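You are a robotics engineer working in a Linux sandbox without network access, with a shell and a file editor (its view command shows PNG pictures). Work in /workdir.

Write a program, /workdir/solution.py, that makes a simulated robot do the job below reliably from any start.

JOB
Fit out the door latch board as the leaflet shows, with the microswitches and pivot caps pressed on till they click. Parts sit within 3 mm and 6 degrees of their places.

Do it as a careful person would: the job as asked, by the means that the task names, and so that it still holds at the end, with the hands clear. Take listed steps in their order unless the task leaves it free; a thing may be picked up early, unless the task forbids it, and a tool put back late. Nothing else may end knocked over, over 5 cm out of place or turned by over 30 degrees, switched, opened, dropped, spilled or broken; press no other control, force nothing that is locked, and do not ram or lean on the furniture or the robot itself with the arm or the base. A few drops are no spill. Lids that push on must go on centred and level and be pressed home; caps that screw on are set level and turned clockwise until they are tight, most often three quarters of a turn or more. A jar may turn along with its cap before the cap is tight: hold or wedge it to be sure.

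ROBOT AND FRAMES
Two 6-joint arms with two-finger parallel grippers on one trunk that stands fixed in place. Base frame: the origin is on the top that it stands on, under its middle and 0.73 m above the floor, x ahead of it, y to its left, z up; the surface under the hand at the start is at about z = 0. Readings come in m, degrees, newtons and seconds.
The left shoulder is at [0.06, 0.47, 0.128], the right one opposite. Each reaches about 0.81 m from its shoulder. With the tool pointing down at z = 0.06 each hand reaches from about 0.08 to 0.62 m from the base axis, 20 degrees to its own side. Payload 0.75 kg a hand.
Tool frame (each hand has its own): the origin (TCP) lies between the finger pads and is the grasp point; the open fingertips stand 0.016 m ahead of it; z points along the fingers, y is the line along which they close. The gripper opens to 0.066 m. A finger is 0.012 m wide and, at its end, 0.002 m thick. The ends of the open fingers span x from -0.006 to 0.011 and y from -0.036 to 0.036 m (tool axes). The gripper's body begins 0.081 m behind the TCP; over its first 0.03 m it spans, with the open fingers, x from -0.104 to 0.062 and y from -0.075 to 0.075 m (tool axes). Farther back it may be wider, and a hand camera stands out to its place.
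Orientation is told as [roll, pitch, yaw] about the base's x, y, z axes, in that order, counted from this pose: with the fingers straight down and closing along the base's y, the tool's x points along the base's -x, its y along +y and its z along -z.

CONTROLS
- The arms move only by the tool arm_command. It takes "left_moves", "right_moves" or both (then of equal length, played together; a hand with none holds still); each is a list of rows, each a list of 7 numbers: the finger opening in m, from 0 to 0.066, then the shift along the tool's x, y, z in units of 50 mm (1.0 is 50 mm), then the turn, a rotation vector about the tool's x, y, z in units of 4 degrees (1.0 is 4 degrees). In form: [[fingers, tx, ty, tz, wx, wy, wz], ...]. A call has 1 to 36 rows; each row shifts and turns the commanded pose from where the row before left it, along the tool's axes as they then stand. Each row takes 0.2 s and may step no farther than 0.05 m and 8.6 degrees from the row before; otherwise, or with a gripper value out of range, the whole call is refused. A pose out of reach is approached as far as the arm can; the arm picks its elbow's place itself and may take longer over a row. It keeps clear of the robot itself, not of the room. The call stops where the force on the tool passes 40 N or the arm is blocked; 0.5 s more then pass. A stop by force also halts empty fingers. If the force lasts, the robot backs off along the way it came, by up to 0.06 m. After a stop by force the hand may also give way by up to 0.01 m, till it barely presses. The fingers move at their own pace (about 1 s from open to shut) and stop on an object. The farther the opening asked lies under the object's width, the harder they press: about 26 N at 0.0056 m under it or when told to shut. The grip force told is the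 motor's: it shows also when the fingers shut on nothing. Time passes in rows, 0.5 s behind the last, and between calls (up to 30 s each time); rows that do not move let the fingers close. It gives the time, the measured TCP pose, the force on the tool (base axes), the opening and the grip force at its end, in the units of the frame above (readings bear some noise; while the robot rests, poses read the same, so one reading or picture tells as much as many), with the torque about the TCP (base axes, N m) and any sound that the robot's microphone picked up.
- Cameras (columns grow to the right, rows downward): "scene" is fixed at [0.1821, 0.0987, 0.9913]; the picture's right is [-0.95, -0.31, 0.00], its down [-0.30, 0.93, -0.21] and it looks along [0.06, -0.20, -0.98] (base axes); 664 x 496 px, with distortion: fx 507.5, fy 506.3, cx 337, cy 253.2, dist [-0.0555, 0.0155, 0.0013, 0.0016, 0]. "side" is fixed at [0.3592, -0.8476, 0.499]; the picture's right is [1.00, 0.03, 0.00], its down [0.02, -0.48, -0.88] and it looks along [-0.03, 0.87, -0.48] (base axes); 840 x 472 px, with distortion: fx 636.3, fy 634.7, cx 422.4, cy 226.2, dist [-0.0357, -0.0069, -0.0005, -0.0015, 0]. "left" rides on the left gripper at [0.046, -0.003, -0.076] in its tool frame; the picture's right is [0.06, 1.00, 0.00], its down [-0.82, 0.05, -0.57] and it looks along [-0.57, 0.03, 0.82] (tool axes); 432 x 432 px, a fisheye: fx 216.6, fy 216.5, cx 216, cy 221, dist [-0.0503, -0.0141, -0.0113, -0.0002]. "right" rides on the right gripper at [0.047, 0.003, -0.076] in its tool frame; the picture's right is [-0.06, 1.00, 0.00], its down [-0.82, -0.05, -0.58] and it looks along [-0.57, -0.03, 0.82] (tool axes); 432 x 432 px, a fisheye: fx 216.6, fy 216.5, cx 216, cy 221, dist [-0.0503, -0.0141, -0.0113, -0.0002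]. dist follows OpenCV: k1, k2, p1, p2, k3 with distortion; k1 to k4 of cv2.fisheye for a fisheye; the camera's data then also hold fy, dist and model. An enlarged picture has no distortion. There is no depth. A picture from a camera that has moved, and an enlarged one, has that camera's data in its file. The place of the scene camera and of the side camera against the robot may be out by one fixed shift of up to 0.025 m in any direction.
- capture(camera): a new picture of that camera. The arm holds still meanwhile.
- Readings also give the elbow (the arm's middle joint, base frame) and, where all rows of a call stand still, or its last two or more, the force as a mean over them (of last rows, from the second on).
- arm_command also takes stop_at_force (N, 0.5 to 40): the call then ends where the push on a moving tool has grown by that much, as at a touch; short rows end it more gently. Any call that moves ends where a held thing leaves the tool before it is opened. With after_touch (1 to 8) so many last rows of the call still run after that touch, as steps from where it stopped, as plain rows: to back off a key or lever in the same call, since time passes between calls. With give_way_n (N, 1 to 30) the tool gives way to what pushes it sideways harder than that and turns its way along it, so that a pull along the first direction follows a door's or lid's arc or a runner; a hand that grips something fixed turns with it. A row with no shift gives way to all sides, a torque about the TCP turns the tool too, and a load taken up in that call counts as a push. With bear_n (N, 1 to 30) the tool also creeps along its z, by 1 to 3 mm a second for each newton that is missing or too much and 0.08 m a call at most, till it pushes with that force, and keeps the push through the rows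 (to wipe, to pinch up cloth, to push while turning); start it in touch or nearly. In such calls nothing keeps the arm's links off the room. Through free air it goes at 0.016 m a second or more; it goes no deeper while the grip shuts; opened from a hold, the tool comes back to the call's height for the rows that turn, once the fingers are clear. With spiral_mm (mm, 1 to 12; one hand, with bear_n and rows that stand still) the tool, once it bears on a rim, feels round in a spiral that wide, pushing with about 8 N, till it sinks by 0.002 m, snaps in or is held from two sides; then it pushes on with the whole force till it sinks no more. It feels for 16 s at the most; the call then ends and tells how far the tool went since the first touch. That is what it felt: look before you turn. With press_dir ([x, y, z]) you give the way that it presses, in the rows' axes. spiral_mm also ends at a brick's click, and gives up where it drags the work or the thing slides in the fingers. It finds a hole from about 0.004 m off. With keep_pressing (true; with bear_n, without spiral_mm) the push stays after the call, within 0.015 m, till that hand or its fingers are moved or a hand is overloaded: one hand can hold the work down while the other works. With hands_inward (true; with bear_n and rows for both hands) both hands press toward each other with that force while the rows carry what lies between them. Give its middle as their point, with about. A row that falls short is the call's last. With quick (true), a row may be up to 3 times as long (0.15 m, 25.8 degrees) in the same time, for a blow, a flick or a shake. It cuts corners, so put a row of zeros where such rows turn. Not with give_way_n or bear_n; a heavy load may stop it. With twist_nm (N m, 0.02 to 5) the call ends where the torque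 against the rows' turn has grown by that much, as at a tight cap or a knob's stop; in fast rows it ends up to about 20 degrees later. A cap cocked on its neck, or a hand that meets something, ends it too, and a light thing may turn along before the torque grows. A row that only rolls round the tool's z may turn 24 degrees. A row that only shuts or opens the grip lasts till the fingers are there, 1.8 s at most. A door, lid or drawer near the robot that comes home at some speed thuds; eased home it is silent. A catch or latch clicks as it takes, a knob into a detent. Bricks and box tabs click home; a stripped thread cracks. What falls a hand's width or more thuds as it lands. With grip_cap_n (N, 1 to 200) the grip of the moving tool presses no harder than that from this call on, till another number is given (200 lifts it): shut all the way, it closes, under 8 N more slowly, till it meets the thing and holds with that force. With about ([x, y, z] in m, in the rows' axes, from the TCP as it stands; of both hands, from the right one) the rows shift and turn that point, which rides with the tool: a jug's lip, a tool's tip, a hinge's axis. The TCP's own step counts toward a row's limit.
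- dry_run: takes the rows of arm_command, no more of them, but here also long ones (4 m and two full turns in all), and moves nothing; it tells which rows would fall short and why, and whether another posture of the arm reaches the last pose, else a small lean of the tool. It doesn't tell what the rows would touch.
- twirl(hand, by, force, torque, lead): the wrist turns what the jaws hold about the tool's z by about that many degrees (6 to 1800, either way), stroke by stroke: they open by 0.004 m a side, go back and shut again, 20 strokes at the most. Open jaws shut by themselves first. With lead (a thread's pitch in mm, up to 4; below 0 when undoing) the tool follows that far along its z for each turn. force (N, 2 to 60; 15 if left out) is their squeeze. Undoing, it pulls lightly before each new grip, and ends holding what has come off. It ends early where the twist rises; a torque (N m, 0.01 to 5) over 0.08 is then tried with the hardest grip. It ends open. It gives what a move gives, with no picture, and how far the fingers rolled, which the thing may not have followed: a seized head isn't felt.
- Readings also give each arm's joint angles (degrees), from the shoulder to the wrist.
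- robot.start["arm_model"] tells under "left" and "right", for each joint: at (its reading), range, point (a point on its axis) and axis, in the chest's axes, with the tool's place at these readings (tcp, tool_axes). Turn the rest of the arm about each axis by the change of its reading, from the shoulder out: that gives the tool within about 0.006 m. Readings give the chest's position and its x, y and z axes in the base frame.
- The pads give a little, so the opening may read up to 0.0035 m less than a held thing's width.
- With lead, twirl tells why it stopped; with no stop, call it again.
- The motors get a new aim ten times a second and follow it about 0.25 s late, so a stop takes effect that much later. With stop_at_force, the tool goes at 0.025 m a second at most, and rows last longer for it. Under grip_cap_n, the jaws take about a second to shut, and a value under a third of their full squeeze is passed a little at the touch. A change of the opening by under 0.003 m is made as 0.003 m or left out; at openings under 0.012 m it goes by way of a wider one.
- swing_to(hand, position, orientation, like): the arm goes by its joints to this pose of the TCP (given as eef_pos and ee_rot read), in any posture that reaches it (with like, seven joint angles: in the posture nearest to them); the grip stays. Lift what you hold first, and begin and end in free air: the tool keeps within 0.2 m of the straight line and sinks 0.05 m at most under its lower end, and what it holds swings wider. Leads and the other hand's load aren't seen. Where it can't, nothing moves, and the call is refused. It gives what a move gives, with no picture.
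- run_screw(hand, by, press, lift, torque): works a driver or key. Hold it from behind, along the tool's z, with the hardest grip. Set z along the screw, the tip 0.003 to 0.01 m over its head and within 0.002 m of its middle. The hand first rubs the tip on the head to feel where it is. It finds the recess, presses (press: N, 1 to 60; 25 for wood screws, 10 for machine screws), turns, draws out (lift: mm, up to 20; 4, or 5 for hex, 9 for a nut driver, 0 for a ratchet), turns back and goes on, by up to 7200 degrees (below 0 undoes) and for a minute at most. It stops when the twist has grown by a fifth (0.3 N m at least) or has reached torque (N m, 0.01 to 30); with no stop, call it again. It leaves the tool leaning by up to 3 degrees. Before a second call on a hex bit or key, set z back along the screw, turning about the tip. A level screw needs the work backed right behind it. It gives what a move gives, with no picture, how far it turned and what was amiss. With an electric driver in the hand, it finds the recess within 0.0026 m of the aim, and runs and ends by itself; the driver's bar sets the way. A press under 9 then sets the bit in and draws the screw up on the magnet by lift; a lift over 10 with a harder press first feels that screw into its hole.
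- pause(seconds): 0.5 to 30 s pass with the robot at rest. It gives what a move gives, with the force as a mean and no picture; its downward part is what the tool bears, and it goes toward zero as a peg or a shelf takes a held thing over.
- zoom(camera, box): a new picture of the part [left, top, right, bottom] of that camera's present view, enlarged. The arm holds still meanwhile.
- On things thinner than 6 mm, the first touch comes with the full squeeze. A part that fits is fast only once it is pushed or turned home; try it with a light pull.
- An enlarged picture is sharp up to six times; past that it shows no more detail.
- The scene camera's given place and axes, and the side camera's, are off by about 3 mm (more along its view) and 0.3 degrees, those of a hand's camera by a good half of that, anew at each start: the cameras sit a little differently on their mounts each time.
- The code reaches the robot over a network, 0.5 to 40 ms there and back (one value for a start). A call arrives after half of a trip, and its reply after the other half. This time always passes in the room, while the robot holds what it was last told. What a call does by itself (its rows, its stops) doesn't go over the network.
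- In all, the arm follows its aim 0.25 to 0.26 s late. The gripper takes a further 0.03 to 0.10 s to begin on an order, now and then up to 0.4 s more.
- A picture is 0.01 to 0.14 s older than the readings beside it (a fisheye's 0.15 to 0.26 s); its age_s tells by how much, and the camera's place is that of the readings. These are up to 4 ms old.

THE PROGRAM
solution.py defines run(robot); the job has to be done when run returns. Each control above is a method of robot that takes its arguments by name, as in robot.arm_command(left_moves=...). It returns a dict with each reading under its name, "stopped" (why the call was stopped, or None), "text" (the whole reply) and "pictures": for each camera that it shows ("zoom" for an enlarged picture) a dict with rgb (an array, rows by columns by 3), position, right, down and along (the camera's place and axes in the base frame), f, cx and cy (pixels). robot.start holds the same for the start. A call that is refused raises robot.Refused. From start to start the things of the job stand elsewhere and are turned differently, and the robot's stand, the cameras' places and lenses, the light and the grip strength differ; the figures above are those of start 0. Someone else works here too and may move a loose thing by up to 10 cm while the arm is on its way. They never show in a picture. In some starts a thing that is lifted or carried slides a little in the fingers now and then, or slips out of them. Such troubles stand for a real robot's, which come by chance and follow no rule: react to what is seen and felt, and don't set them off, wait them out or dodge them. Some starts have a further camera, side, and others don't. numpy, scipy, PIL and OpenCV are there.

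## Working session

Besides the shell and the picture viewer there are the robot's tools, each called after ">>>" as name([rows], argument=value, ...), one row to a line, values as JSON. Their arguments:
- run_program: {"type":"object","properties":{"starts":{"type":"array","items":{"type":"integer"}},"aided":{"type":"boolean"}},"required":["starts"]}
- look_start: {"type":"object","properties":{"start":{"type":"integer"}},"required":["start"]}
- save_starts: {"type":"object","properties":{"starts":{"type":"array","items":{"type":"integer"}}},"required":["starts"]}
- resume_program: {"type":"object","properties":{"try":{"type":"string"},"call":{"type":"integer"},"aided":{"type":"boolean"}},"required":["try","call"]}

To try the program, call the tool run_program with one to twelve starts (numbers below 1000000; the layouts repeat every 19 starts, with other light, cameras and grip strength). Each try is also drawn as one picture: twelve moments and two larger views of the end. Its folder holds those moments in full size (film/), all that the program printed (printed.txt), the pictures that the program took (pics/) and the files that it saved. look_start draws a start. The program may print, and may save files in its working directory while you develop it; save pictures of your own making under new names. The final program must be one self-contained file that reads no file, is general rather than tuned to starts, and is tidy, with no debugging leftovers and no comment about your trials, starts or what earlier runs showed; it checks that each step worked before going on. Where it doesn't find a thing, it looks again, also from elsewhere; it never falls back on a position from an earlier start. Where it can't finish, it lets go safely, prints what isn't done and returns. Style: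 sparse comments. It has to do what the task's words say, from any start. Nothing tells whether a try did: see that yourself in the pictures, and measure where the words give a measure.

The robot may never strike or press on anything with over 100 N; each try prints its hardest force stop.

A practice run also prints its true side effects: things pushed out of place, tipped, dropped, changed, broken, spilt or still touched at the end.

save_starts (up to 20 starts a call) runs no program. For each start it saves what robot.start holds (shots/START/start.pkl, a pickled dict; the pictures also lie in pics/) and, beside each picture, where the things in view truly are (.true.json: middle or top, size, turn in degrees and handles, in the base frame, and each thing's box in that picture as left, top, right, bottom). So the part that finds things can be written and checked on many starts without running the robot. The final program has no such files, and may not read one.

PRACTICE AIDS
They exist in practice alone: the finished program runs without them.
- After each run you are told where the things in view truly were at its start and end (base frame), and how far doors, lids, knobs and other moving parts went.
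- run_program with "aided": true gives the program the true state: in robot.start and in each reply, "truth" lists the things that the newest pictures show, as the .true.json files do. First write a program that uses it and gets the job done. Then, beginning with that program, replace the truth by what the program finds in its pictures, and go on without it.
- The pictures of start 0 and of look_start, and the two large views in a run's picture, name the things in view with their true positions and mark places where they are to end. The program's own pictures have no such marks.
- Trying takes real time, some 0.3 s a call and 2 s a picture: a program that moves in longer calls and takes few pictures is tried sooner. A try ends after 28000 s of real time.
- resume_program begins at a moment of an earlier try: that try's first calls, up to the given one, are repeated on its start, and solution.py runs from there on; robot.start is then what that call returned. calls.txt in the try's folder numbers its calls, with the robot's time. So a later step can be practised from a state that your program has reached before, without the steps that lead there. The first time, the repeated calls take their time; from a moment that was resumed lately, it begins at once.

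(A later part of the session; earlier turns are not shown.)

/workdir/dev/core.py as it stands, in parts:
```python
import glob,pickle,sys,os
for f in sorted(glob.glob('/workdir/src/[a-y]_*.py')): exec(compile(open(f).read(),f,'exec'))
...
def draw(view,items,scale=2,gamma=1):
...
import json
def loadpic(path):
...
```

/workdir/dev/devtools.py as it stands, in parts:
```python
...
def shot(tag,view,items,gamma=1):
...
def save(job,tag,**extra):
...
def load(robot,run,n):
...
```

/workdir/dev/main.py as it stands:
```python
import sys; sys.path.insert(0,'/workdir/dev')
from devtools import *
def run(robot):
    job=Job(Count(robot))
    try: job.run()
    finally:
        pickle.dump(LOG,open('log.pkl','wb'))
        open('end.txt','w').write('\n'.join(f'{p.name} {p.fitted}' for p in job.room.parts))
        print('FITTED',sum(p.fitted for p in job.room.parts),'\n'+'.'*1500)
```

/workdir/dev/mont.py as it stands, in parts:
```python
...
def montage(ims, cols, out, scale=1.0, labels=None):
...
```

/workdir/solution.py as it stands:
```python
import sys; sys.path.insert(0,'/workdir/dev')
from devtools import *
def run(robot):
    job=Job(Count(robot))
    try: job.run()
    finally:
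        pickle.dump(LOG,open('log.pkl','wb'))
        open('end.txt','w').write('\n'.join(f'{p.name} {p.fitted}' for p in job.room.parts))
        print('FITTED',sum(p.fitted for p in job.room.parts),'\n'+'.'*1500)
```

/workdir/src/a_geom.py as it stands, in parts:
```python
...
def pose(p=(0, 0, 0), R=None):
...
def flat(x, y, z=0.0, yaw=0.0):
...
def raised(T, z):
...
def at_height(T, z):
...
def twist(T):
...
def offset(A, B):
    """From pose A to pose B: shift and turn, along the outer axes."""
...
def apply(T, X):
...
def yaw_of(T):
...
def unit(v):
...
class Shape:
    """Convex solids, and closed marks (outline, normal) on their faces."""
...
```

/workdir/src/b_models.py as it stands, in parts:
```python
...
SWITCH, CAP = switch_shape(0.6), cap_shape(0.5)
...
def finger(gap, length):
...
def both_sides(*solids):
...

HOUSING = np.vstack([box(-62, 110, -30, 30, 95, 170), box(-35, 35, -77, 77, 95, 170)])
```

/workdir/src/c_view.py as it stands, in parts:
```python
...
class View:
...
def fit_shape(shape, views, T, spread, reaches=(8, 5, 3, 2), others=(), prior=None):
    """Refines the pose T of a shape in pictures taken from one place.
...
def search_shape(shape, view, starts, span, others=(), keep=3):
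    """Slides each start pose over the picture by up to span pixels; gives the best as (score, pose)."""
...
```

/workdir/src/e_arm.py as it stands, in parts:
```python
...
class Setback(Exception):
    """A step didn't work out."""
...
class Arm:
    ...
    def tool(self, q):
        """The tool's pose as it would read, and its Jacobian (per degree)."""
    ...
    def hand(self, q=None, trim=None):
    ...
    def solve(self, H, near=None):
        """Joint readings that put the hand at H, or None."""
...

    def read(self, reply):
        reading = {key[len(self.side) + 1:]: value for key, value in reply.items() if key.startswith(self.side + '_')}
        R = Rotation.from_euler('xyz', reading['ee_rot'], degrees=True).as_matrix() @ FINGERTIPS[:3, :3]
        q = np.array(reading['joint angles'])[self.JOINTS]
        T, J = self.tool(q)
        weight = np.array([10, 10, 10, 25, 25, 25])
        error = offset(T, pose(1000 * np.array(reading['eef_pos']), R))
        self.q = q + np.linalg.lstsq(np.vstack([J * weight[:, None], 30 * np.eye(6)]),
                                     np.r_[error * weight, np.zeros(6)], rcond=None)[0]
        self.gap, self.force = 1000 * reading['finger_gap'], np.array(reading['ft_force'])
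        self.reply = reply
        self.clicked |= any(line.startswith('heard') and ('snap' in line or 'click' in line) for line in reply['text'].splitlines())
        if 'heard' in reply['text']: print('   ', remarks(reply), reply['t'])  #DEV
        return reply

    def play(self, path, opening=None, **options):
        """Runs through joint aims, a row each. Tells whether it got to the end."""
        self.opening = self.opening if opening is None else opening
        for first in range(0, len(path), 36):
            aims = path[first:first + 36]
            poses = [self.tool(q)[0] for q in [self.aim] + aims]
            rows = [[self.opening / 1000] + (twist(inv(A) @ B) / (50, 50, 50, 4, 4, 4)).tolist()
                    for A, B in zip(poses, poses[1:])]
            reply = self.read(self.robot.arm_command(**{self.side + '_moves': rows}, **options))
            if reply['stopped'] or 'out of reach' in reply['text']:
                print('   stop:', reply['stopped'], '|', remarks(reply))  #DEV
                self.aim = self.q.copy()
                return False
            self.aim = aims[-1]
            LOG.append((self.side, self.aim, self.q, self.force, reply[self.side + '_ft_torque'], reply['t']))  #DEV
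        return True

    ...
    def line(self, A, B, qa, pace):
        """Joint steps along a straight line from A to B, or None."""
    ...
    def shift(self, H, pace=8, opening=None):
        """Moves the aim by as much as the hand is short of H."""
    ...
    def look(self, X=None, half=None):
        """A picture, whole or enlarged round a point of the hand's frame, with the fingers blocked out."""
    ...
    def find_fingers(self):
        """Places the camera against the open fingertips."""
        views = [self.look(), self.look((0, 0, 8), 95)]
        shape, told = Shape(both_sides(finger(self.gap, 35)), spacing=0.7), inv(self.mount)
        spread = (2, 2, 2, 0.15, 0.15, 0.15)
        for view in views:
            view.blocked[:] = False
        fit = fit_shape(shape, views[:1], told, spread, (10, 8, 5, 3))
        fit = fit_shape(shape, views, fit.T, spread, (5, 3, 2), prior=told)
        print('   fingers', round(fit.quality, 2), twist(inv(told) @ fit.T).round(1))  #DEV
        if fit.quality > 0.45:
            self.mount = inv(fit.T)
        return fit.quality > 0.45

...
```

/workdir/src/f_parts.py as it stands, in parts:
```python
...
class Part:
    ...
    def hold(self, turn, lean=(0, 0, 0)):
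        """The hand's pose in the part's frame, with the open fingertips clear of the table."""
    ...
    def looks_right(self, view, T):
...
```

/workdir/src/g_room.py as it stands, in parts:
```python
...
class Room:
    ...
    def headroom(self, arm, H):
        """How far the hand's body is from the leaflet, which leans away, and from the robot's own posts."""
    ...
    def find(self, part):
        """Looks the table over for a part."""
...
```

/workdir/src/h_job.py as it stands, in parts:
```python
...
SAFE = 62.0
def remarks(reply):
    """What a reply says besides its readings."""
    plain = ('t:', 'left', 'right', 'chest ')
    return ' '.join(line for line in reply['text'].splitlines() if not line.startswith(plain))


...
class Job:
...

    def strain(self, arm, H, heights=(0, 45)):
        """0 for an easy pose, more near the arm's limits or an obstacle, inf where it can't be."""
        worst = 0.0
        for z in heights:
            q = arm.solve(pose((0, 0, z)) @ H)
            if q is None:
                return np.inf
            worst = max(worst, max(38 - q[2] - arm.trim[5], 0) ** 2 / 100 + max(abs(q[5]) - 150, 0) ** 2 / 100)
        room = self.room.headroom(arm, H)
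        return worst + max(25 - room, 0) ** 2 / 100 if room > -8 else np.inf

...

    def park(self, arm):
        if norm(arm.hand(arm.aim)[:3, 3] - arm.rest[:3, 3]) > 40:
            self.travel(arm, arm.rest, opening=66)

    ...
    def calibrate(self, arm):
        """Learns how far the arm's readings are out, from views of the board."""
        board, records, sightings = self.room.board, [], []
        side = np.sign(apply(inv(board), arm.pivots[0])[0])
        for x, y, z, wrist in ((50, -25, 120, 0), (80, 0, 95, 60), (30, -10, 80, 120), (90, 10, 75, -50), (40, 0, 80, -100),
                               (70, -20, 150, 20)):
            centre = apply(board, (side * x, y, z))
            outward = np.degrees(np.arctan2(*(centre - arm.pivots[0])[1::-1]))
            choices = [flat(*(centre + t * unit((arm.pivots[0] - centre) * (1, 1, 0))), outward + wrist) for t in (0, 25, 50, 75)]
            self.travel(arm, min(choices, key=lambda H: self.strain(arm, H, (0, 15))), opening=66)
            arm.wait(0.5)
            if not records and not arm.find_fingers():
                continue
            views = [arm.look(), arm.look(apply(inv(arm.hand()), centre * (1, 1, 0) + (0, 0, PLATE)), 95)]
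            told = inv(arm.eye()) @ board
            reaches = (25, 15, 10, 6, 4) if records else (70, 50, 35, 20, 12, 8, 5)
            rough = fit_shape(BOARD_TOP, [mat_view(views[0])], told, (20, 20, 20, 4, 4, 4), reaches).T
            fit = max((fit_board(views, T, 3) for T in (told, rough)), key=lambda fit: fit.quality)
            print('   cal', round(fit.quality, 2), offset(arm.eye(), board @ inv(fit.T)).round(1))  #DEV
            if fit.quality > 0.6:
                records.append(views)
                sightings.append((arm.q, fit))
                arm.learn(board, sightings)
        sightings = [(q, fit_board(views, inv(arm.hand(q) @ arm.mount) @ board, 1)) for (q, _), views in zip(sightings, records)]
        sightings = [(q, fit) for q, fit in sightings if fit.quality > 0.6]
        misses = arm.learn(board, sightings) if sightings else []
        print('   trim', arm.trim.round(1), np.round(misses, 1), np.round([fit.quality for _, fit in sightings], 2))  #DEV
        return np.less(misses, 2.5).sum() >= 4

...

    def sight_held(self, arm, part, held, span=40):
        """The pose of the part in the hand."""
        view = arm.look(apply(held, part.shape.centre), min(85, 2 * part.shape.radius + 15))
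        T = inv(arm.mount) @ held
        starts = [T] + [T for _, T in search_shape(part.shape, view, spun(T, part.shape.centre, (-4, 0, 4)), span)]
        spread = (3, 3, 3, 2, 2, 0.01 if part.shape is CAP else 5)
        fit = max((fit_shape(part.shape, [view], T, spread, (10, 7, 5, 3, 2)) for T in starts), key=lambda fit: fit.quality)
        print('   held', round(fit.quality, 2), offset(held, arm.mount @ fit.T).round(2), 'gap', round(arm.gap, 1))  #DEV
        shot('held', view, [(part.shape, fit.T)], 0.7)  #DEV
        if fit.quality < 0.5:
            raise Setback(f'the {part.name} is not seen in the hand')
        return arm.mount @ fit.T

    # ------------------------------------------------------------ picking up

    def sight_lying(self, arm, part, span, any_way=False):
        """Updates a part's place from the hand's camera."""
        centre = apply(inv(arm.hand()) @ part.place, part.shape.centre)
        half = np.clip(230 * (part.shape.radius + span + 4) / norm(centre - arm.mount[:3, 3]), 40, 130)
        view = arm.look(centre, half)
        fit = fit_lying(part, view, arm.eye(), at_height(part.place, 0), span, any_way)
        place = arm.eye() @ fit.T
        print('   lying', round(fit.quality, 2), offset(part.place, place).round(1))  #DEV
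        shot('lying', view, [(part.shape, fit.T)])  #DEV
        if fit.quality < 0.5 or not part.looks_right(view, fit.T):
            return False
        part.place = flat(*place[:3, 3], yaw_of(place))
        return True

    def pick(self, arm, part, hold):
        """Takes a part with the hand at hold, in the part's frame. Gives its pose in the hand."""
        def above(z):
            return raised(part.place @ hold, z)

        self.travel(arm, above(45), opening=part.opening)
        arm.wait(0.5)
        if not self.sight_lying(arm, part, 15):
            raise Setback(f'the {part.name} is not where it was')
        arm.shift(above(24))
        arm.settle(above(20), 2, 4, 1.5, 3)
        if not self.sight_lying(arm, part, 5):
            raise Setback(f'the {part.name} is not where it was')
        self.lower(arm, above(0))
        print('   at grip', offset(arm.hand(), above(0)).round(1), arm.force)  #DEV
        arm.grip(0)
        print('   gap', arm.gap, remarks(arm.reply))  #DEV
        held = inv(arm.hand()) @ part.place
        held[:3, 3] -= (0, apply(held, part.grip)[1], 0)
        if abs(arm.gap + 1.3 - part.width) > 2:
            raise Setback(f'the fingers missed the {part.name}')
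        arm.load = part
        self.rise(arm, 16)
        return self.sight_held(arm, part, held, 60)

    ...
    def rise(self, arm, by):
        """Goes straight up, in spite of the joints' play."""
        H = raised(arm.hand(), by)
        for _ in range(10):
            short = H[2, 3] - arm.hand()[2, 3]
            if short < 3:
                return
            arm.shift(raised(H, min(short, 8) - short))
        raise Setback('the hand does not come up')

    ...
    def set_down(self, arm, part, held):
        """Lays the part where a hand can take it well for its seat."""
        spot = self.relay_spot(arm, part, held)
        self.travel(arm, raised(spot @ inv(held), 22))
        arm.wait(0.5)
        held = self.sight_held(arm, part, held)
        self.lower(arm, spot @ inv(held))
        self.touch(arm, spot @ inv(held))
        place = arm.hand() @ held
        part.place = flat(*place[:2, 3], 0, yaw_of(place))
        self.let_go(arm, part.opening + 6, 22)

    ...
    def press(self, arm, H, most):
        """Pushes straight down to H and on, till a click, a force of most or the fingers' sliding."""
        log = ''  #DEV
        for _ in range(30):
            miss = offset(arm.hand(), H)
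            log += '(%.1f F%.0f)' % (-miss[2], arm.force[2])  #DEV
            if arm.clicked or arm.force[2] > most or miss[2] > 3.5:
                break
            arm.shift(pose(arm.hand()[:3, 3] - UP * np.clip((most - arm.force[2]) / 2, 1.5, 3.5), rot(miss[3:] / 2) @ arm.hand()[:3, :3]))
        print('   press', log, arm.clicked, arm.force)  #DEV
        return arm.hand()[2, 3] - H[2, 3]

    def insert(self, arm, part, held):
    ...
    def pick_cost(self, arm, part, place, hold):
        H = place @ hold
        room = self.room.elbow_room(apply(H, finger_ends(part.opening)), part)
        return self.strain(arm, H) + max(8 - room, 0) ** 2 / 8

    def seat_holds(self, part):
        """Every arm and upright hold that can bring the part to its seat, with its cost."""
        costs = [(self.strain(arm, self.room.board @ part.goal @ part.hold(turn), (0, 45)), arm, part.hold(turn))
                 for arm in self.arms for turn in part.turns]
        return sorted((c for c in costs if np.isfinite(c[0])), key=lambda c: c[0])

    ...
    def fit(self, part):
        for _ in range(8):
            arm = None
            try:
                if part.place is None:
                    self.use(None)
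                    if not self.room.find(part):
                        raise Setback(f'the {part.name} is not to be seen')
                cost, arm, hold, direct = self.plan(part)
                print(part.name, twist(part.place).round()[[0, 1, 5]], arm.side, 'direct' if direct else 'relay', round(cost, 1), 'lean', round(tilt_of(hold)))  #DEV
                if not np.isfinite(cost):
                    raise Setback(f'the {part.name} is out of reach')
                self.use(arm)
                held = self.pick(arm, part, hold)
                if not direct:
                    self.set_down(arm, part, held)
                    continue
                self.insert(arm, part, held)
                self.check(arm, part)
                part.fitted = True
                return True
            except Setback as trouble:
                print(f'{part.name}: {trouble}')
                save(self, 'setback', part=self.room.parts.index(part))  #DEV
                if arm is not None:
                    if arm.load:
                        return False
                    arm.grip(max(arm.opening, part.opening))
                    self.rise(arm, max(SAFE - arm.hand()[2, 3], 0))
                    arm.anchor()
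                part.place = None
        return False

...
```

```bash
cd /workdir; echo == 5; head -22 runs/016_start5/printed.txt | cut -c1-220; echo == 4; sed -n '18,40p' runs/016_start4/printed.txt | cut -c1-220; echo == 2; grep -n -B12 -m1 "out of reach" runs/016_start2/printed.txt | cut -c1-600; ls runs/016_start0/*.jpg | tail -3; ls runs/016_start4/*.jpg | head -5
```

```text
== 5
board 0.82 [360.   37.5  13.7  -0.2   0.1 -90. ]
   fingers 0.58 [-1.   0.6  2.3 -0.  -0.1  0. ]
   cal 0.8 [ 3.1 14.6  1.2 -0.3  0.9  3.8]
   cal 0.86 [-6.4 -0.2 -2.1 -0.  -1.9 -0.3]
   cal 0.85 [-1.6  0.9 -0.6 -0.  -0.2 -0.1]
   cal 0.82 [-1.4  0.8  0.5  0.  -0.4  0. ]
   cal 0.84 [-0.5  0.1  0.1 -0.  -0.1 -0.1]
   cal 0.88 [-0.6 -0.  -0.2 -0.1 -0.1 -0. ]
   trim [-5.6 15.7  0.4 -0.4  0.2 -0.3 -0.6 -0.6  3.2 -0.4  0.1  0.1 -0.2 -0.   0.1] [0.4 0.4 0.4 0.5 0.2 0.3] [0.85 0.86 0.85 0.82 0.84 0.88]
   fingers 0.32 [ 1.4  0.5 -0.9  0.   0.  -0. ]
   fingers 0.31 [ 1.4  0.5 -0.7  0.   0.   0. ]
   fingers 0.39 [ 1.   0.4 -2.9 -0.   0.   0. ]
   fingers 0.32 [ 1.5  0.5 -0.4  0.   0.   0. ]
   fingers 0.33 [ 1.5  0.5 -0.3  0.   0.   0. ]
   fingers 0.31 [ 1.4  0.5 -0.6  0.   0.  -0. ]
   trim [0. 0. 0. 0. 0. 0. 0. 0. 0. 0. 0. 0. 0. 0. 0.] [] []
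## checkpoint 72 cal
grey microswitch [ 447.  220. -148.] left direct 0.0 lean 0
   lying 0.93 [-1.   1.3  0.9  0.  -0.   0.1]
   lying 0.91 [ 0.  -0.4 -0.3  0.  -0.  -0.1]
   at grip [-0.2 -0.6  0.4 -0.2  0.   0.3] [-0.9 -0.6  1.7]
   gap 16.6 
== 4
grey microswitch [112.   3.  83.] left relay 8.3 lean 18
   lying 0.74 [-7.3 10.6  0.2 -0.  -0.   3.4]
   lying 0.66 [-1.1  0.1  0.6 -0.  -0.  -0.5]
   at grip [-0.5  0.6 -0.5  0.1  0.   0.1] [-0.5  0.6  0.9]
   gap 0.0 
grey microswitch: the fingers missed the grey microswitch
## checkpoint 88 setback
grey microswitch [105.   4.  85.] left relay 9.3 lean 18
   lying 0.83 [-8.3 13.6 -0.7  0.  -0.   3.3]
   lying 0.65 [-1.   0.3 -0.5  0.  -0.  -0.3]
   at grip [ 0.7  0.3 -0.3  0.2 -0.1 -0.2] [-0.7 -1.1  3. ]
   gap 0.0 
grey microswitch: the fingers missed the grey microswitch
## checkpoint 116 setback
grey microswitch [97.  5. 85.] left relay 10.9 lean 24
   lying 0.53 [  -8.2   14.7   -2.1    0.     0.  -176.2]
   stop: None | 
grey microswitch: the arm was stopped
## checkpoint 135 setback
grey microswitch [97.  5. 85.] left relay 10.9 lean 24
   lying 0.52 [  -8.3   14.8   -2.2    0.     0.  -176.2]
   stop: None | 
grey microswitch: the arm was stopped
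== 2
57-   at grip [ 1.5 -0.3  3.   0.2 -0.3 -0.1] [ 3.  -1.4  0.8]
58-   gap 16.9 
59-   held 0.86 [ 0.34 -0.07  0.05 -0.7  -0.28  0.27] gap 16.9
60-   held 0.9 [-0.04  0.06 -0.06  0.49  0.29  0.01] gap 16.9
61-   board 0.79 [-0.3   0.35 -0.3  -0.15 -0.06  0.07]
62-## checkpoint 254 hover
63-   thread (1.6 0.4 2.3 F-1)(1.0 -1.0 1.2 F-1)(0.9 -0.5 1.3 F-2)(0.6 -0.1 1.4 F-1)(-1.2 -0.5 1.6 F2)(-1.2 -0.4 1.6 F1)(1.2 0.4 2.7 F-0)(0.6 0.2 4.6 F-0)(0.0 -0.1 4.7 F-2)(-1.0 0.6 0.5 F-0)(-2.0 0.0 0.3 F4)(0.1 0.8 -0.1 F0)(0.1 0.3 -1.1 F0)(0.6 0.5 -0.2 F-2)(-0.3 -0.4 -5.5 F5)
64-    heard: snap 286.6
65-   press (1.8 F5)(1.8 F7)(1.7 F9)(1.7 F12)(1.6 F14)(1.6 F14)(1.6 F14)(1.5 F18)(1.6 F21)(1.6 F22)(1.3 F24)(0.5 F30) True [-5.4  7.5 30.3]
66-   board 0.82 [-0.42  0.37 -0.25 -0.05 -0.04 -0.04]
67-   check 0.88 [-0.  -0.   0.8  0.6  0.3  0.1]
68-orange latch lever [ 262. -178.    6.] right relay 4.0 lean 0
69:orange latch lever: out of reach
runs/016_start0/o282_lying.jpg
runs/016_start0/o292_held.jpg
runs/016_start0/o297_held.jpg
runs/016_start4/o079_lying.jpg
runs/016_start4/o082_lying.jpg
runs/016_start4/o106_lying.jpg
runs/016_start4/o109_lying.jpg
runs/016_start4/o134_lying.jpg
```

```bash
cd /workdir; head -18 runs/016_start4/printed.txt | cut -c1-200; ls runs/016_start5/pics | grep -m3 "_right.png"; python - <<'E'
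import sys; sys.path.insert(0,'dev')
from mont import montage
import glob
r=sorted(glob.glob('runs/016_start5/pics/*_right.png'))
n=int(r[1][-13:-10])
from PIL import Image
montage(['runs/016_start0/o297_held.jpg','runs/016_start4/o079_lying.jpg','runs/016_start4/o082_lying.jpg',Image.open(r[1]).resize((864,864)),Image.open(f'runs/016_start5/pics/{n+1:03d}_zoom.png').resize((864,864)),'runs/016_start4/o134_lying.jpg'],3,'v/a.png',0.6)
E
```

```text
board 0.85 [322.1 -38.7   7.8  -0.5  -0.  -90. ]
   fingers 0.41 [-1.9  0.8  0.8  0.  -0.  -0.2]
   fingers 0.41 [-2.   0.7  1.2  0.  -0.  -0.1]
   fingers 0.37 [-2.   0.8  1.   0.  -0.  -0.1]
   fingers 0.39 [-1.8  0.9  0.5  0.  -0.  -0.2]
   fingers 0.43 [-2.2  0.6  2.   0.  -0.1 -0.2]
   fingers 0.42 [-1.7  1.   0.4  0.1 -0.  -0.2]
   trim [0. 0. 0. 0. 0. 0. 0. 0. 0. 0. 0. 0. 0. 0. 0.] [] []
   fingers 0.61 [-1.2  0.1 -0.9 -0.  -0.   0.1]
   cal 0.82 [ 7.  -7.4  2.6  2.1 -0.2 -2.8]
   cal 0.81 [ 1.6 -0.  -0.4  0.2  0.4  0. ]
   cal 0.74 [ 0.6 -0.3  0.2  0.1  0.2 -0. ]
   cal 0.86 [ 0.5  1.5 -0.2 -0.3  0.1 -0. ]
   cal 0.86 [-0.2  0.1 -0.  -0.1 -0.  -0.1]
   cal 0.77 [ 0.4 -0.7 -0.5  0.2 -0.   0. ]
   trim [ 8.7 -8.5 -0.5 -0.4 -0.7  0.1  1.2 -1.1  2.1 -0.3  0.  -0.1 -0.2 -0.2 -0. ] [0.2 0.3 0.2 0.4 0.1 0.4] [0.83 0.81 0.74 0.86 0.86 0.77]
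## checkpoint 75 cal
grey microswitch [112.   3.  83.] left relay 8.3 lean 18
000_right.png
057_right.png
061_right.png
```

View /workdir/v/a.png

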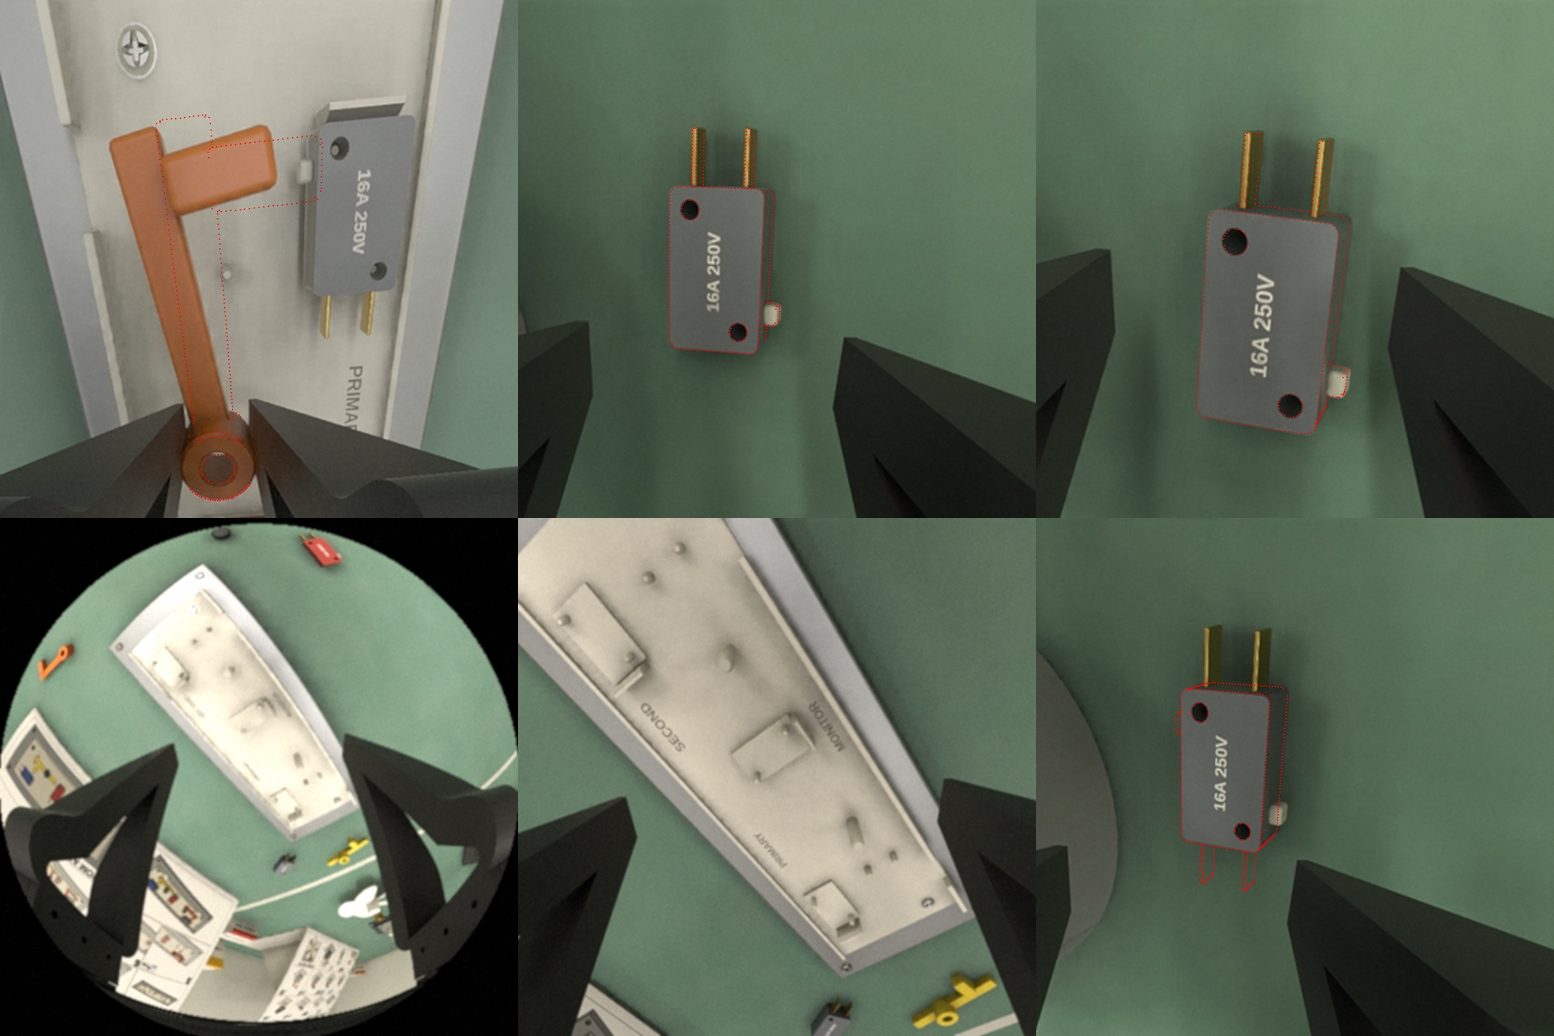

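```bash
cd /workdir; export OMP_NUM_THREADS=1; cat > dev/t21.py <<'E'
import sys; sys.path.insert(0,'/workdir/dev')
from devtools import *
ims=[]
for run,side in(('016_start5','right'),('016_start4','left'),('016_start5','left')):
    n=int(run.split('start')[1])
    class R: start=pickle.load(open(f'shots/{n}/start.pkl','rb'))
    a=Arm(R,side)
    r=sorted(glob.glob(f'runs/{run}/pics/*_{side}.png'));k=int(os.path.basename(r[1])[:3])
    views=[View(loadpic(r[1])),View(loadpic(f'runs/{run}/pics/{k+1:03d}_zoom.png'))]
    shape, told = Shape(both_sides(finger(a.gap, 35)), spacing=0.7), inv(a.mount)
    spread = (2, 2, 2, 0.15, 0.15, 0.15)
    f1 = fit_shape(shape, views[:1], told, spread, (10, 8, 5, 3))
    fit = fit_shape(shape, views, f1.T, spread, (5, 3, 2), prior=told)
    print(a.gap,f1.quality,fit.quality,twist(inv(told)@fit.T).round(2))
    ims+=[draw(views[0],[(shape,fit.T),(shape,told,(0,255,255))],2,0.6),draw(views[1],[(shape,fit.T),(shape,told,(0,255,255))],2,0.6)]
montage(ims[:4],2,'v/a.png')
E
python dev/t21.py
```

```text
65.9 0.31196466 0.32217342 [ 1.4   0.53 -0.89  0.04  0.01 -0.01]
65.9 0.44307348 0.41269392 [-1.89  0.85  0.81  0.05 -0.04 -0.17]
65.9 0.54711497 0.58096063 [-1.04  0.55  2.28 -0.04 -0.05  0.03]
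```

View /workdir/v/a.png

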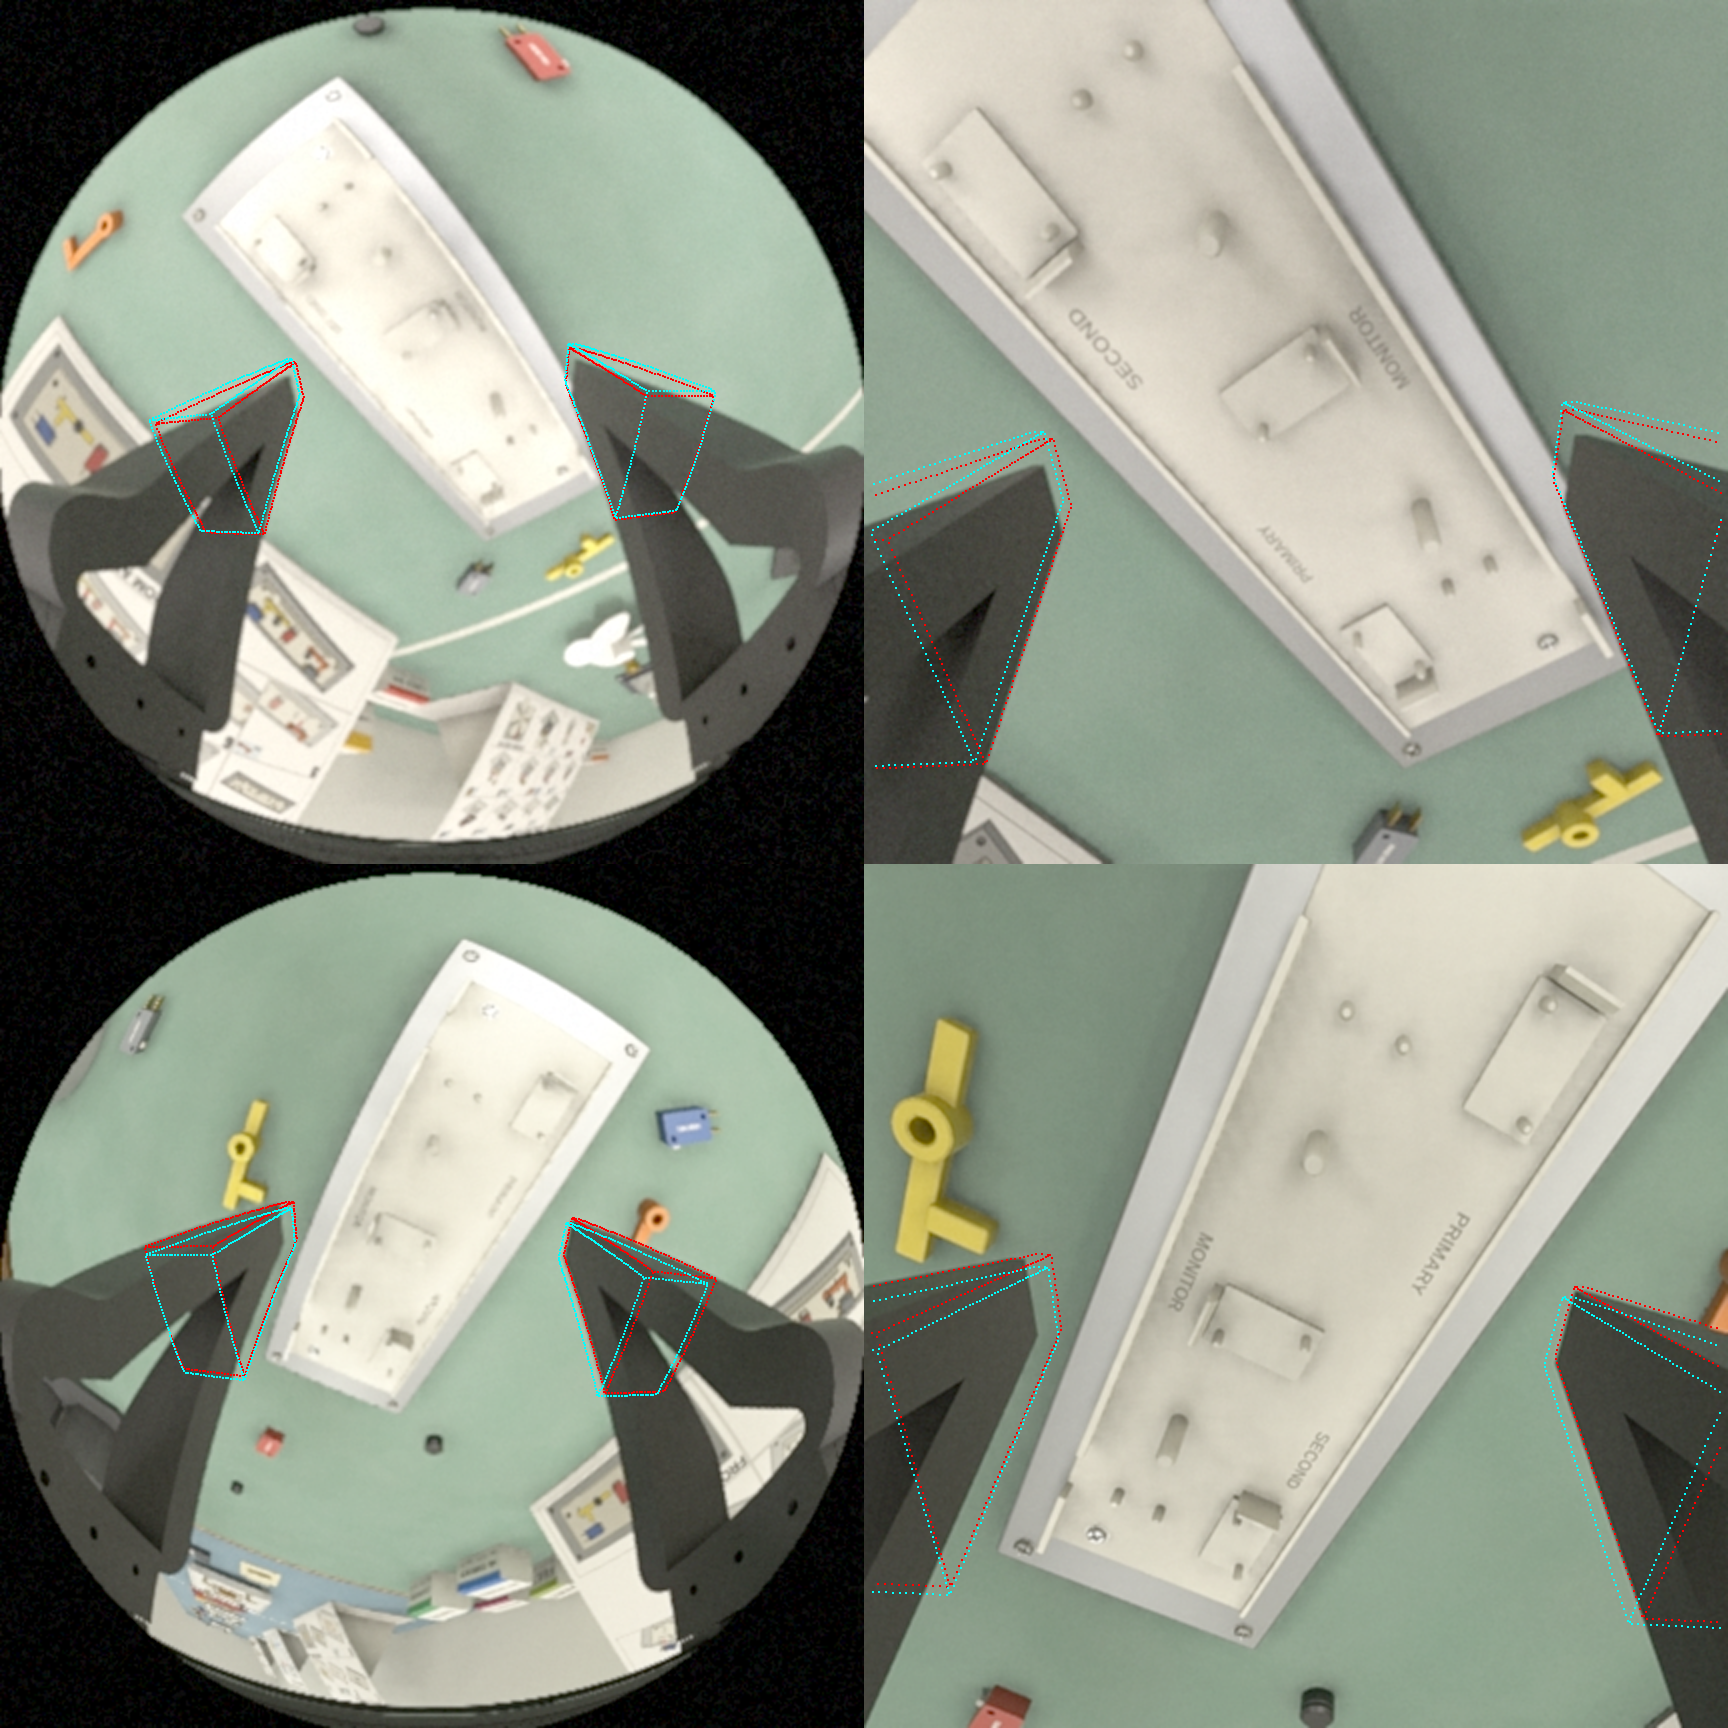

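```bash
cd /workdir; export OMP_NUM_THREADS=1; cat > dev/t21.py <<'E'
import sys; sys.path.insert(0,'/workdir/dev')
from devtools import *
import time
ims=[]
for run in sorted(glob.glob('runs/016*'))+['runs/015_start14']:
  for side in('left','right'):
    n=int(run.split('start')[1])
    class R: start=pickle.load(open(f'shots/{n}/start.pkl','rb'))
    a=Arm(R,side)
    r=sorted(glob.glob(f'{run}/pics/*_{side}.png'));k=int(os.path.basename(r[1])[:3])
    views=[View(loadpic(r[1])),View(loadpic(f'{run}/pics/{k+1:03d}_zoom.png'))]
    shape, told = Shape(both_sides(finger(a.gap, 35)), spacing=0.7), inv(a.mount)
    spread = (5, 5, 5, 0.15, 0.15, 0.15);t0=time.time()
    fs=[fit_shape(shape, views[:1], pose(d)@told, spread, (14,10, 7, 5, 3),prior=told) for d in np.vstack([(0,0,0),box(-3,3,-3,3,-5,5)])]
    f1=max(fs,key=lambda f:f.quality)
    fit = fit_shape(shape, views, f1.T, spread, (5, 3, 2), prior=told)
    print(run[5:],side,np.round([f.quality for f in fs],2),round(fit.quality,2),twist(inv(told)@fit.T).round(2),round(time.time()-t0,1))
E
python dev/t21.py
```

```text
016_start0 left [0.57 0.57 0.57 0.56 0.57 0.23 0.57 0.57 0.57] 0.61 [ 1.85  0.19  0.28 -0.02 -0.02 -0.01] 0.3
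016_start0 right [0.57 0.57 0.45 0.57 0.27 0.57 0.56 0.57 0.2 ] 0.58 [-2.07  0.62 -0.52  0.09 -0.06 -0.08] 0.3
016_start1 left [0.61 0.3  0.48 0.5  0.61 0.36 0.62 0.61 0.61] 0.64 [ 1.07  0.56  1.14 -0.01 -0.01 -0.09] 0.3
016_start1 right [0.53 0.53 0.47 0.54 0.46 0.21 0.39 0.26 0.4 ] 0.57 [-1.56 -1.78  2.95  0.05 -0.01  0.01] 0.3
016_start2 left [0.54 0.54 0.54 0.54 0.55 0.55 0.47 0.54 0.46] 0.57 [ 0.95 -1.02  0.17 -0.11 -0.04  0.12] 0.4
016_start2 right [0.58 0.58 0.57 0.58 0.58 0.57 0.44 0.58 0.44] 0.61 [-0.08  0.02  1.69 -0.05 -0.04  0.14] 0.3
016_start3 left [0.56 0.48 0.55 0.39 0.56 0.45 0.56 0.56 0.56] 0.6 [ 0.91  0.67 -1.38 -0.01 -0.05 -0.04] 0.4
016_start3 right [0.54 0.54 0.37 0.24 0.38 0.54 0.55 0.55 0.55] 0.56 [-1.29  1.83  1.52  0.01 -0.01  0.04] 0.4
016_start4 left [0.57 0.57 0.3  0.57 0.32 0.58 0.39 0.44 0.42] 0.61 [-3.28 -0.57  5.68 -0.09 -0.09  0.04] 0.4
016_start4 right [0.58 0.58 0.58 0.57 0.24 0.58 0.58 0.57 0.57] 0.6 [-1.23  0.07 -0.92 -0.01 -0.02  0.14] 0.4
016_start5 left [0.54 0.54 0.41 0.54 0.55 0.54 0.44 0.54 0.44] 0.58 [-1.05  0.55  2.31 -0.04 -0.05  0.03] 0.4
016_start5 right [0.31 0.19 0.34 0.55 0.45 0.31 0.3  0.55 0.54] 0.59 [ 2.39  0.55  4.94  0.06 -0.05  0.02] 0.4
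015_start14 left [0.61 0.61 0.61 0.6  0.61 0.38 0.36 0.36 0.37] 0.65 [ 0.61 -2.74  0.24  0.04 -0.04 -0.16] 0.4
015_start14 right [0.62 0.62 0.61 0.62 0.49 0.62 0.48 0.5  0.47] 0.65 [-0.36 -0.4  -0.12 -0.01 -0.02  0.06] 0.4
```

```bash
cd /workdir; export OMP_NUM_THREADS=1; python - <<'E'
import sys; sys.path.insert(0,'dev')
from core import *
# joint stiffness from the logs
for n in (1,3):
    L=pickle.load(open(f'runs/016_start{n}/log.pkl','rb'))
    class R: start=pickle.load(open(f'shots/{n}/start.pkl','rb'))
    for side in('left','right'):
        a=Arm(R,side);X=[];Y=[]
        for s,aim,q,F,Tq,t in L:
            if s!=side: continue
            J=a.tool(q)[1];tau=np.degrees(J[:3].T@F/1000)+J[3:].T@np.array(Tq)
            X.append(np.radians(q-aim));Y.append(tau)
        X=np.array(X);Y=np.array(Y)
        print(n,side,[ '%.0f(%.2f)'%(np.polyfit(X[:,j],Y[:,j],1)[0],np.corrcoef(X[:,j],Y[:,j])[0,1]) for j in range(6)],np.degrees(X.std(0)).round(2),np.degrees(np.abs(X).max(0)).round(1))
E
```

```text
1 left ['12(0.20)', '140(0.78)', '80(0.65)', '8(0.31)', '43(0.49)', '2(0.20)'] [0.27 0.78 0.6  0.32 0.55 0.29] [1.3 2.9 1.8 0.9 2.5 1.5]
1 right ['19(0.26)', '123(0.67)', '86(0.57)', '2(0.12)', '42(0.36)', '4(0.44)'] [0.21 0.82 0.61 0.37 0.5  0.28] [1.5 2.7 1.8 0.8 2.  1.1]
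3 left ['30(0.41)', '91(0.59)', '68(0.50)', '6(0.26)', '21(0.18)', '4(0.44)'] [0.26 0.76 0.63 0.34 0.45 0.34] [0.9 2.4 2.3 1.  1.5 1.2]
3 right ['26(0.34)', '133(0.75)', '84(0.50)', '6(0.27)', '51(0.39)', '4(0.42)'] [0.26 0.91 0.61 0.38 0.51 0.32] [1.4 2.8 2.3 1.3 2.4 1.4]
```

```bash
cd /workdir; export OMP_NUM_THREADS=1; python - <<'E'
p='/workdir/src/e_arm.py';s=open(p).read()
old=s[s.index("        spread = (2, 2, 2, 0.15, 0.15, 0.15)"):s.index("        print('   fingers'")]
new='''        spread = (5, 5, 5, 0.15, 0.15, 0.15)
        for view in views:
            view.blocked[:] = False
        fit = max((fit_shape(shape, views[:1], pose(d) @ told, spread, (14, 10, 7, 5, 3), prior=told)
                   for d in itertools.product((-3.5, 0, 3.5), (-3.5, 0, 3.5), (-6, 0, 6))), key=lambda fit: fit.quality)
        fit = fit_shape(shape, views, fit.T, spread, (5, 3, 2), prior=told)
'''
s=s.replace(old,new).replace('''        if fit.quality > 0.45:
            self.mount = inv(fit.T)
        return fit.quality > 0.45''','''        if fit.quality > 0.48:
            self.mount = inv(fit.T)
        return fit.quality > 0.48''')
s=s.replace('''    def read(self, reply):''','''    def within_reach(self, H):
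        """H, drawn in toward the shoulder as far as needed."""
        inward = unit((self.pivots[0] - H[:3, 3]) * (1, 1, 0))
        for by in range(0, 60, 3):
            q = self.solve(pose(by * inward) @ H)
            if q is not None and q[2] > 22:
                return pose(by * inward) @ H
        raise Setback('out of reach')

    def read(self, reply):''')
s=s.replace("print('   stop:', reply['stopped'], '|', remarks(reply))  #DEV","print('   stop:', reply['stopped'], '|', remarks(reply), reply['t'])  #DEV")
open(p,'w').write(s)

p='/workdir/src/b_models.py';s=open(p).read()
s=s.replace("HOUSING = np.vstack([box(-62, 110, -30, 30, 95, 170), box(-35, 35, -77, 77, 95, 170)])",
"HOUSING = Shape([box(-62, 110, -30, 30, 95, 170), box(-35, 35, -77, 77, 95, 170)], spacing=20).points")
open(p,'w').write(s)

p='/workdir/src/h_job.py';s=open(p).read()
s=s.replace("plain = ('t:', 'left', 'right', 'chest ')","plain = ('t:', 'left_', 'right_', 'chest ', 'left joints', 'right joints')")
old=s[s.index("    def strain(self"):s.index("    def park(self")]
new='''    def strain(self, arm, H):
        """0 for an easy pose, more near the arm's limits or an obstacle, inf where it can't be."""
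        worst = 0.0
        for T in (H, at_height(H, max(H[2, 3], SAFE) + 8)):
            q = arm.solve(T)
            if q is None or q[2] < 24:
                return np.inf
            worst = max(worst, max(42 - q[2], 0) ** 2 / 30 + max(abs(q[5]) - 150, 0) ** 2 / 100)
        room = self.room.headroom(arm, H)
        return worst + max(25 - room, 0) ** 2 / 100 if room > -8 else np.inf

    def travel(self, arm, H, opening=None):
        """Up, across and down to H, going round by the arm's own side where the straight way is tight."""
        if arm.hand()[2, 3] < SAFE - 12:
            self.rise(arm, SAFE - 6 - arm.hand()[2, 3])
        start = arm.within_reach(at_height(arm.hand(), max(arm.hand()[2, 3], SAFE + 8)))
        end = at_height(H, max(H[2, 3], SAFE + 8))
        need = min(15, self.room.headroom(arm, start) - 3, self.room.headroom(arm, end) - 3)
        routes = [[end]]
        for x, y in itertools.product((270, 330, 210), (0.35, 0.15, 0.55)):
            via = np.array([x, y * arm.pivots[0, 1], (start[2, 3] + end[2, 3]) / 2])
            routes += [[flat(*via, yaw_of(start)), flat(*via, yaw_of(end)), end]]
            routes += [[flat(*via, yaw_of(T)), end] for T in (start, end)]
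        for route in routes:
            path = [arm.solve(start)]
            for A, B in zip([start] + route, route):
                leg = arm.line(A, B, path[-1], 25)
                if leg is None or min(self.room.headroom(arm, arm.hand(q)) for q in leg) < need:
                    break
                path += leg
            else:
                if not arm.play(path + path[-1:], opening):
                    raise Setback('the arm was stopped on its way')
                if H[2, 3] < arm.hand()[2, 3] - 6:
                    arm.shift(H, 12)
                return
        raise Setback('no free way')

'''
s=s.replace(old,new)
s=s.replace("self.strain(arm, H, (0, 15))","self.strain(arm, H)").replace("@ part.hold(turn), (0, 45)), arm","@ part.hold(turn)), arm")
old=s[s.index("    def sight_held("):s.index("    # ------------------------------------------------------------ picking up")]
new='''    def sight_held(self, arm, part, held):
        """The pose of the part in the hand, in which it may have slid."""
        grip, half = pose(part.grip), min(85, 2 * part.shape.radius + 15)
        near = [(0, 0, yaw) for yaw in (-4, 0, 4)]
        far = list(itertools.product([0], range(-36, 37, 12), range(-36, 37, 6)))
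        for turns, span, half in ((near, 40, half), (far, 70, half + 25)):
            view = arm.look(apply(held, part.shape.centre), half)
            starts = [inv(arm.mount) @ held @ grip @ pose(R=rot(turn)) @ inv(grip) for turn in turns]
            starts = [inv(arm.mount) @ held] + [T for _, T in search_shape(part.shape, view, starts, span, keep=5)]
            spread = (3, 3, 3, 2, 4, 0.01 if part.shape is CAP else 5)
            fit = max((fit_shape(part.shape, [view], T, spread, (10, 7, 5, 3, 2)) for T in starts), key=lambda fit: fit.quality)
            print('   held', round(fit.quality, 2), offset(held, arm.mount @ fit.T).round(1), 'gap', round(arm.gap, 1))  #DEV
            shot('held', view, [(part.shape, fit.T)], 0.7)  #DEV
            if fit.quality > (0.65 if turns is near else 0.5):
                return arm.mount @ fit.T
        raise Setback(f'the {part.name} is not made out in the hand')

'''
s=s.replace(old,new).replace("self.sight_held(arm, part, held, 60)","self.sight_held(arm, part, held)")
s=s.replace("if fit.quality < 0.5 or not part.looks_right(view, fit.T):","if fit.quality < 0.58 or not part.looks_right(view, fit.T):")
s=s.replace("            arm.shift(raised(H, min(short, 8) - short))","            arm.shift(arm.within_reach(raised(H, min(short, 10) - short)))")
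s=s.replace('''            if arm.clicked or arm.force[2] > most or miss[2] > 3.5:
                break
            arm.shift(pose(arm.hand()[:3, 3] - UP * np.clip((most - arm.force[2]) / 2, 1.5, 3.5), rot(miss[3:] / 2) @ arm.hand()[:3, :3]))''','''            if arm.clicked or norm(arm.force) > 37 or arm.force[2] > most or miss[2] > 3.5:
                break
            step = np.r_[0.08 * arm.force[:2], -np.clip((most - arm.force[2]) / 2, 1.5, 3.5)]
            arm.shift(pose(arm.hand()[:3, 3] + step, rot(miss[3:] / 2) @ arm.hand()[:3, :3]))''')
s=s.replace('''                    if arm.load:
                        return False
''','''                    if arm.load and arm.gap > part.width - 5:
                        return False
                    arm.load = None
''')
s=s.replace('''                    if not self.room.find(part):
                        raise Setback(f'the {part.name} is not to be seen')''','''                    if not self.room.find(part):
                        print('LOST')
                        save(self, 'lost', part=self.room.parts.index(part))  #DEV
                        return False''')
open(p,'w').write(s)
E
sed -i "s/'.'\*1500/'.'*2100/" dev/main.py; cp dev/main.py solution.py
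cat > dev/sum.sh <<'E'
#!/bin/bash
for d in /workdir/runs/$1_*; do echo "== $(basename $d) $(grep FITTED $d/printed.txt)"; grep -E "^[a-zL].*: |stop:|Error|LOST|thud|heard: [^s]" $d/printed.txt | cut -c1-${2:-170} | uniq -c | head -${3:-8}; done
E
chmod +x dev/sum.sh; python -c "
import sys; sys.path.insert(0,'dev')
from core import *; print(HOUSING.shape)"
```

```text
(122, 3)
```

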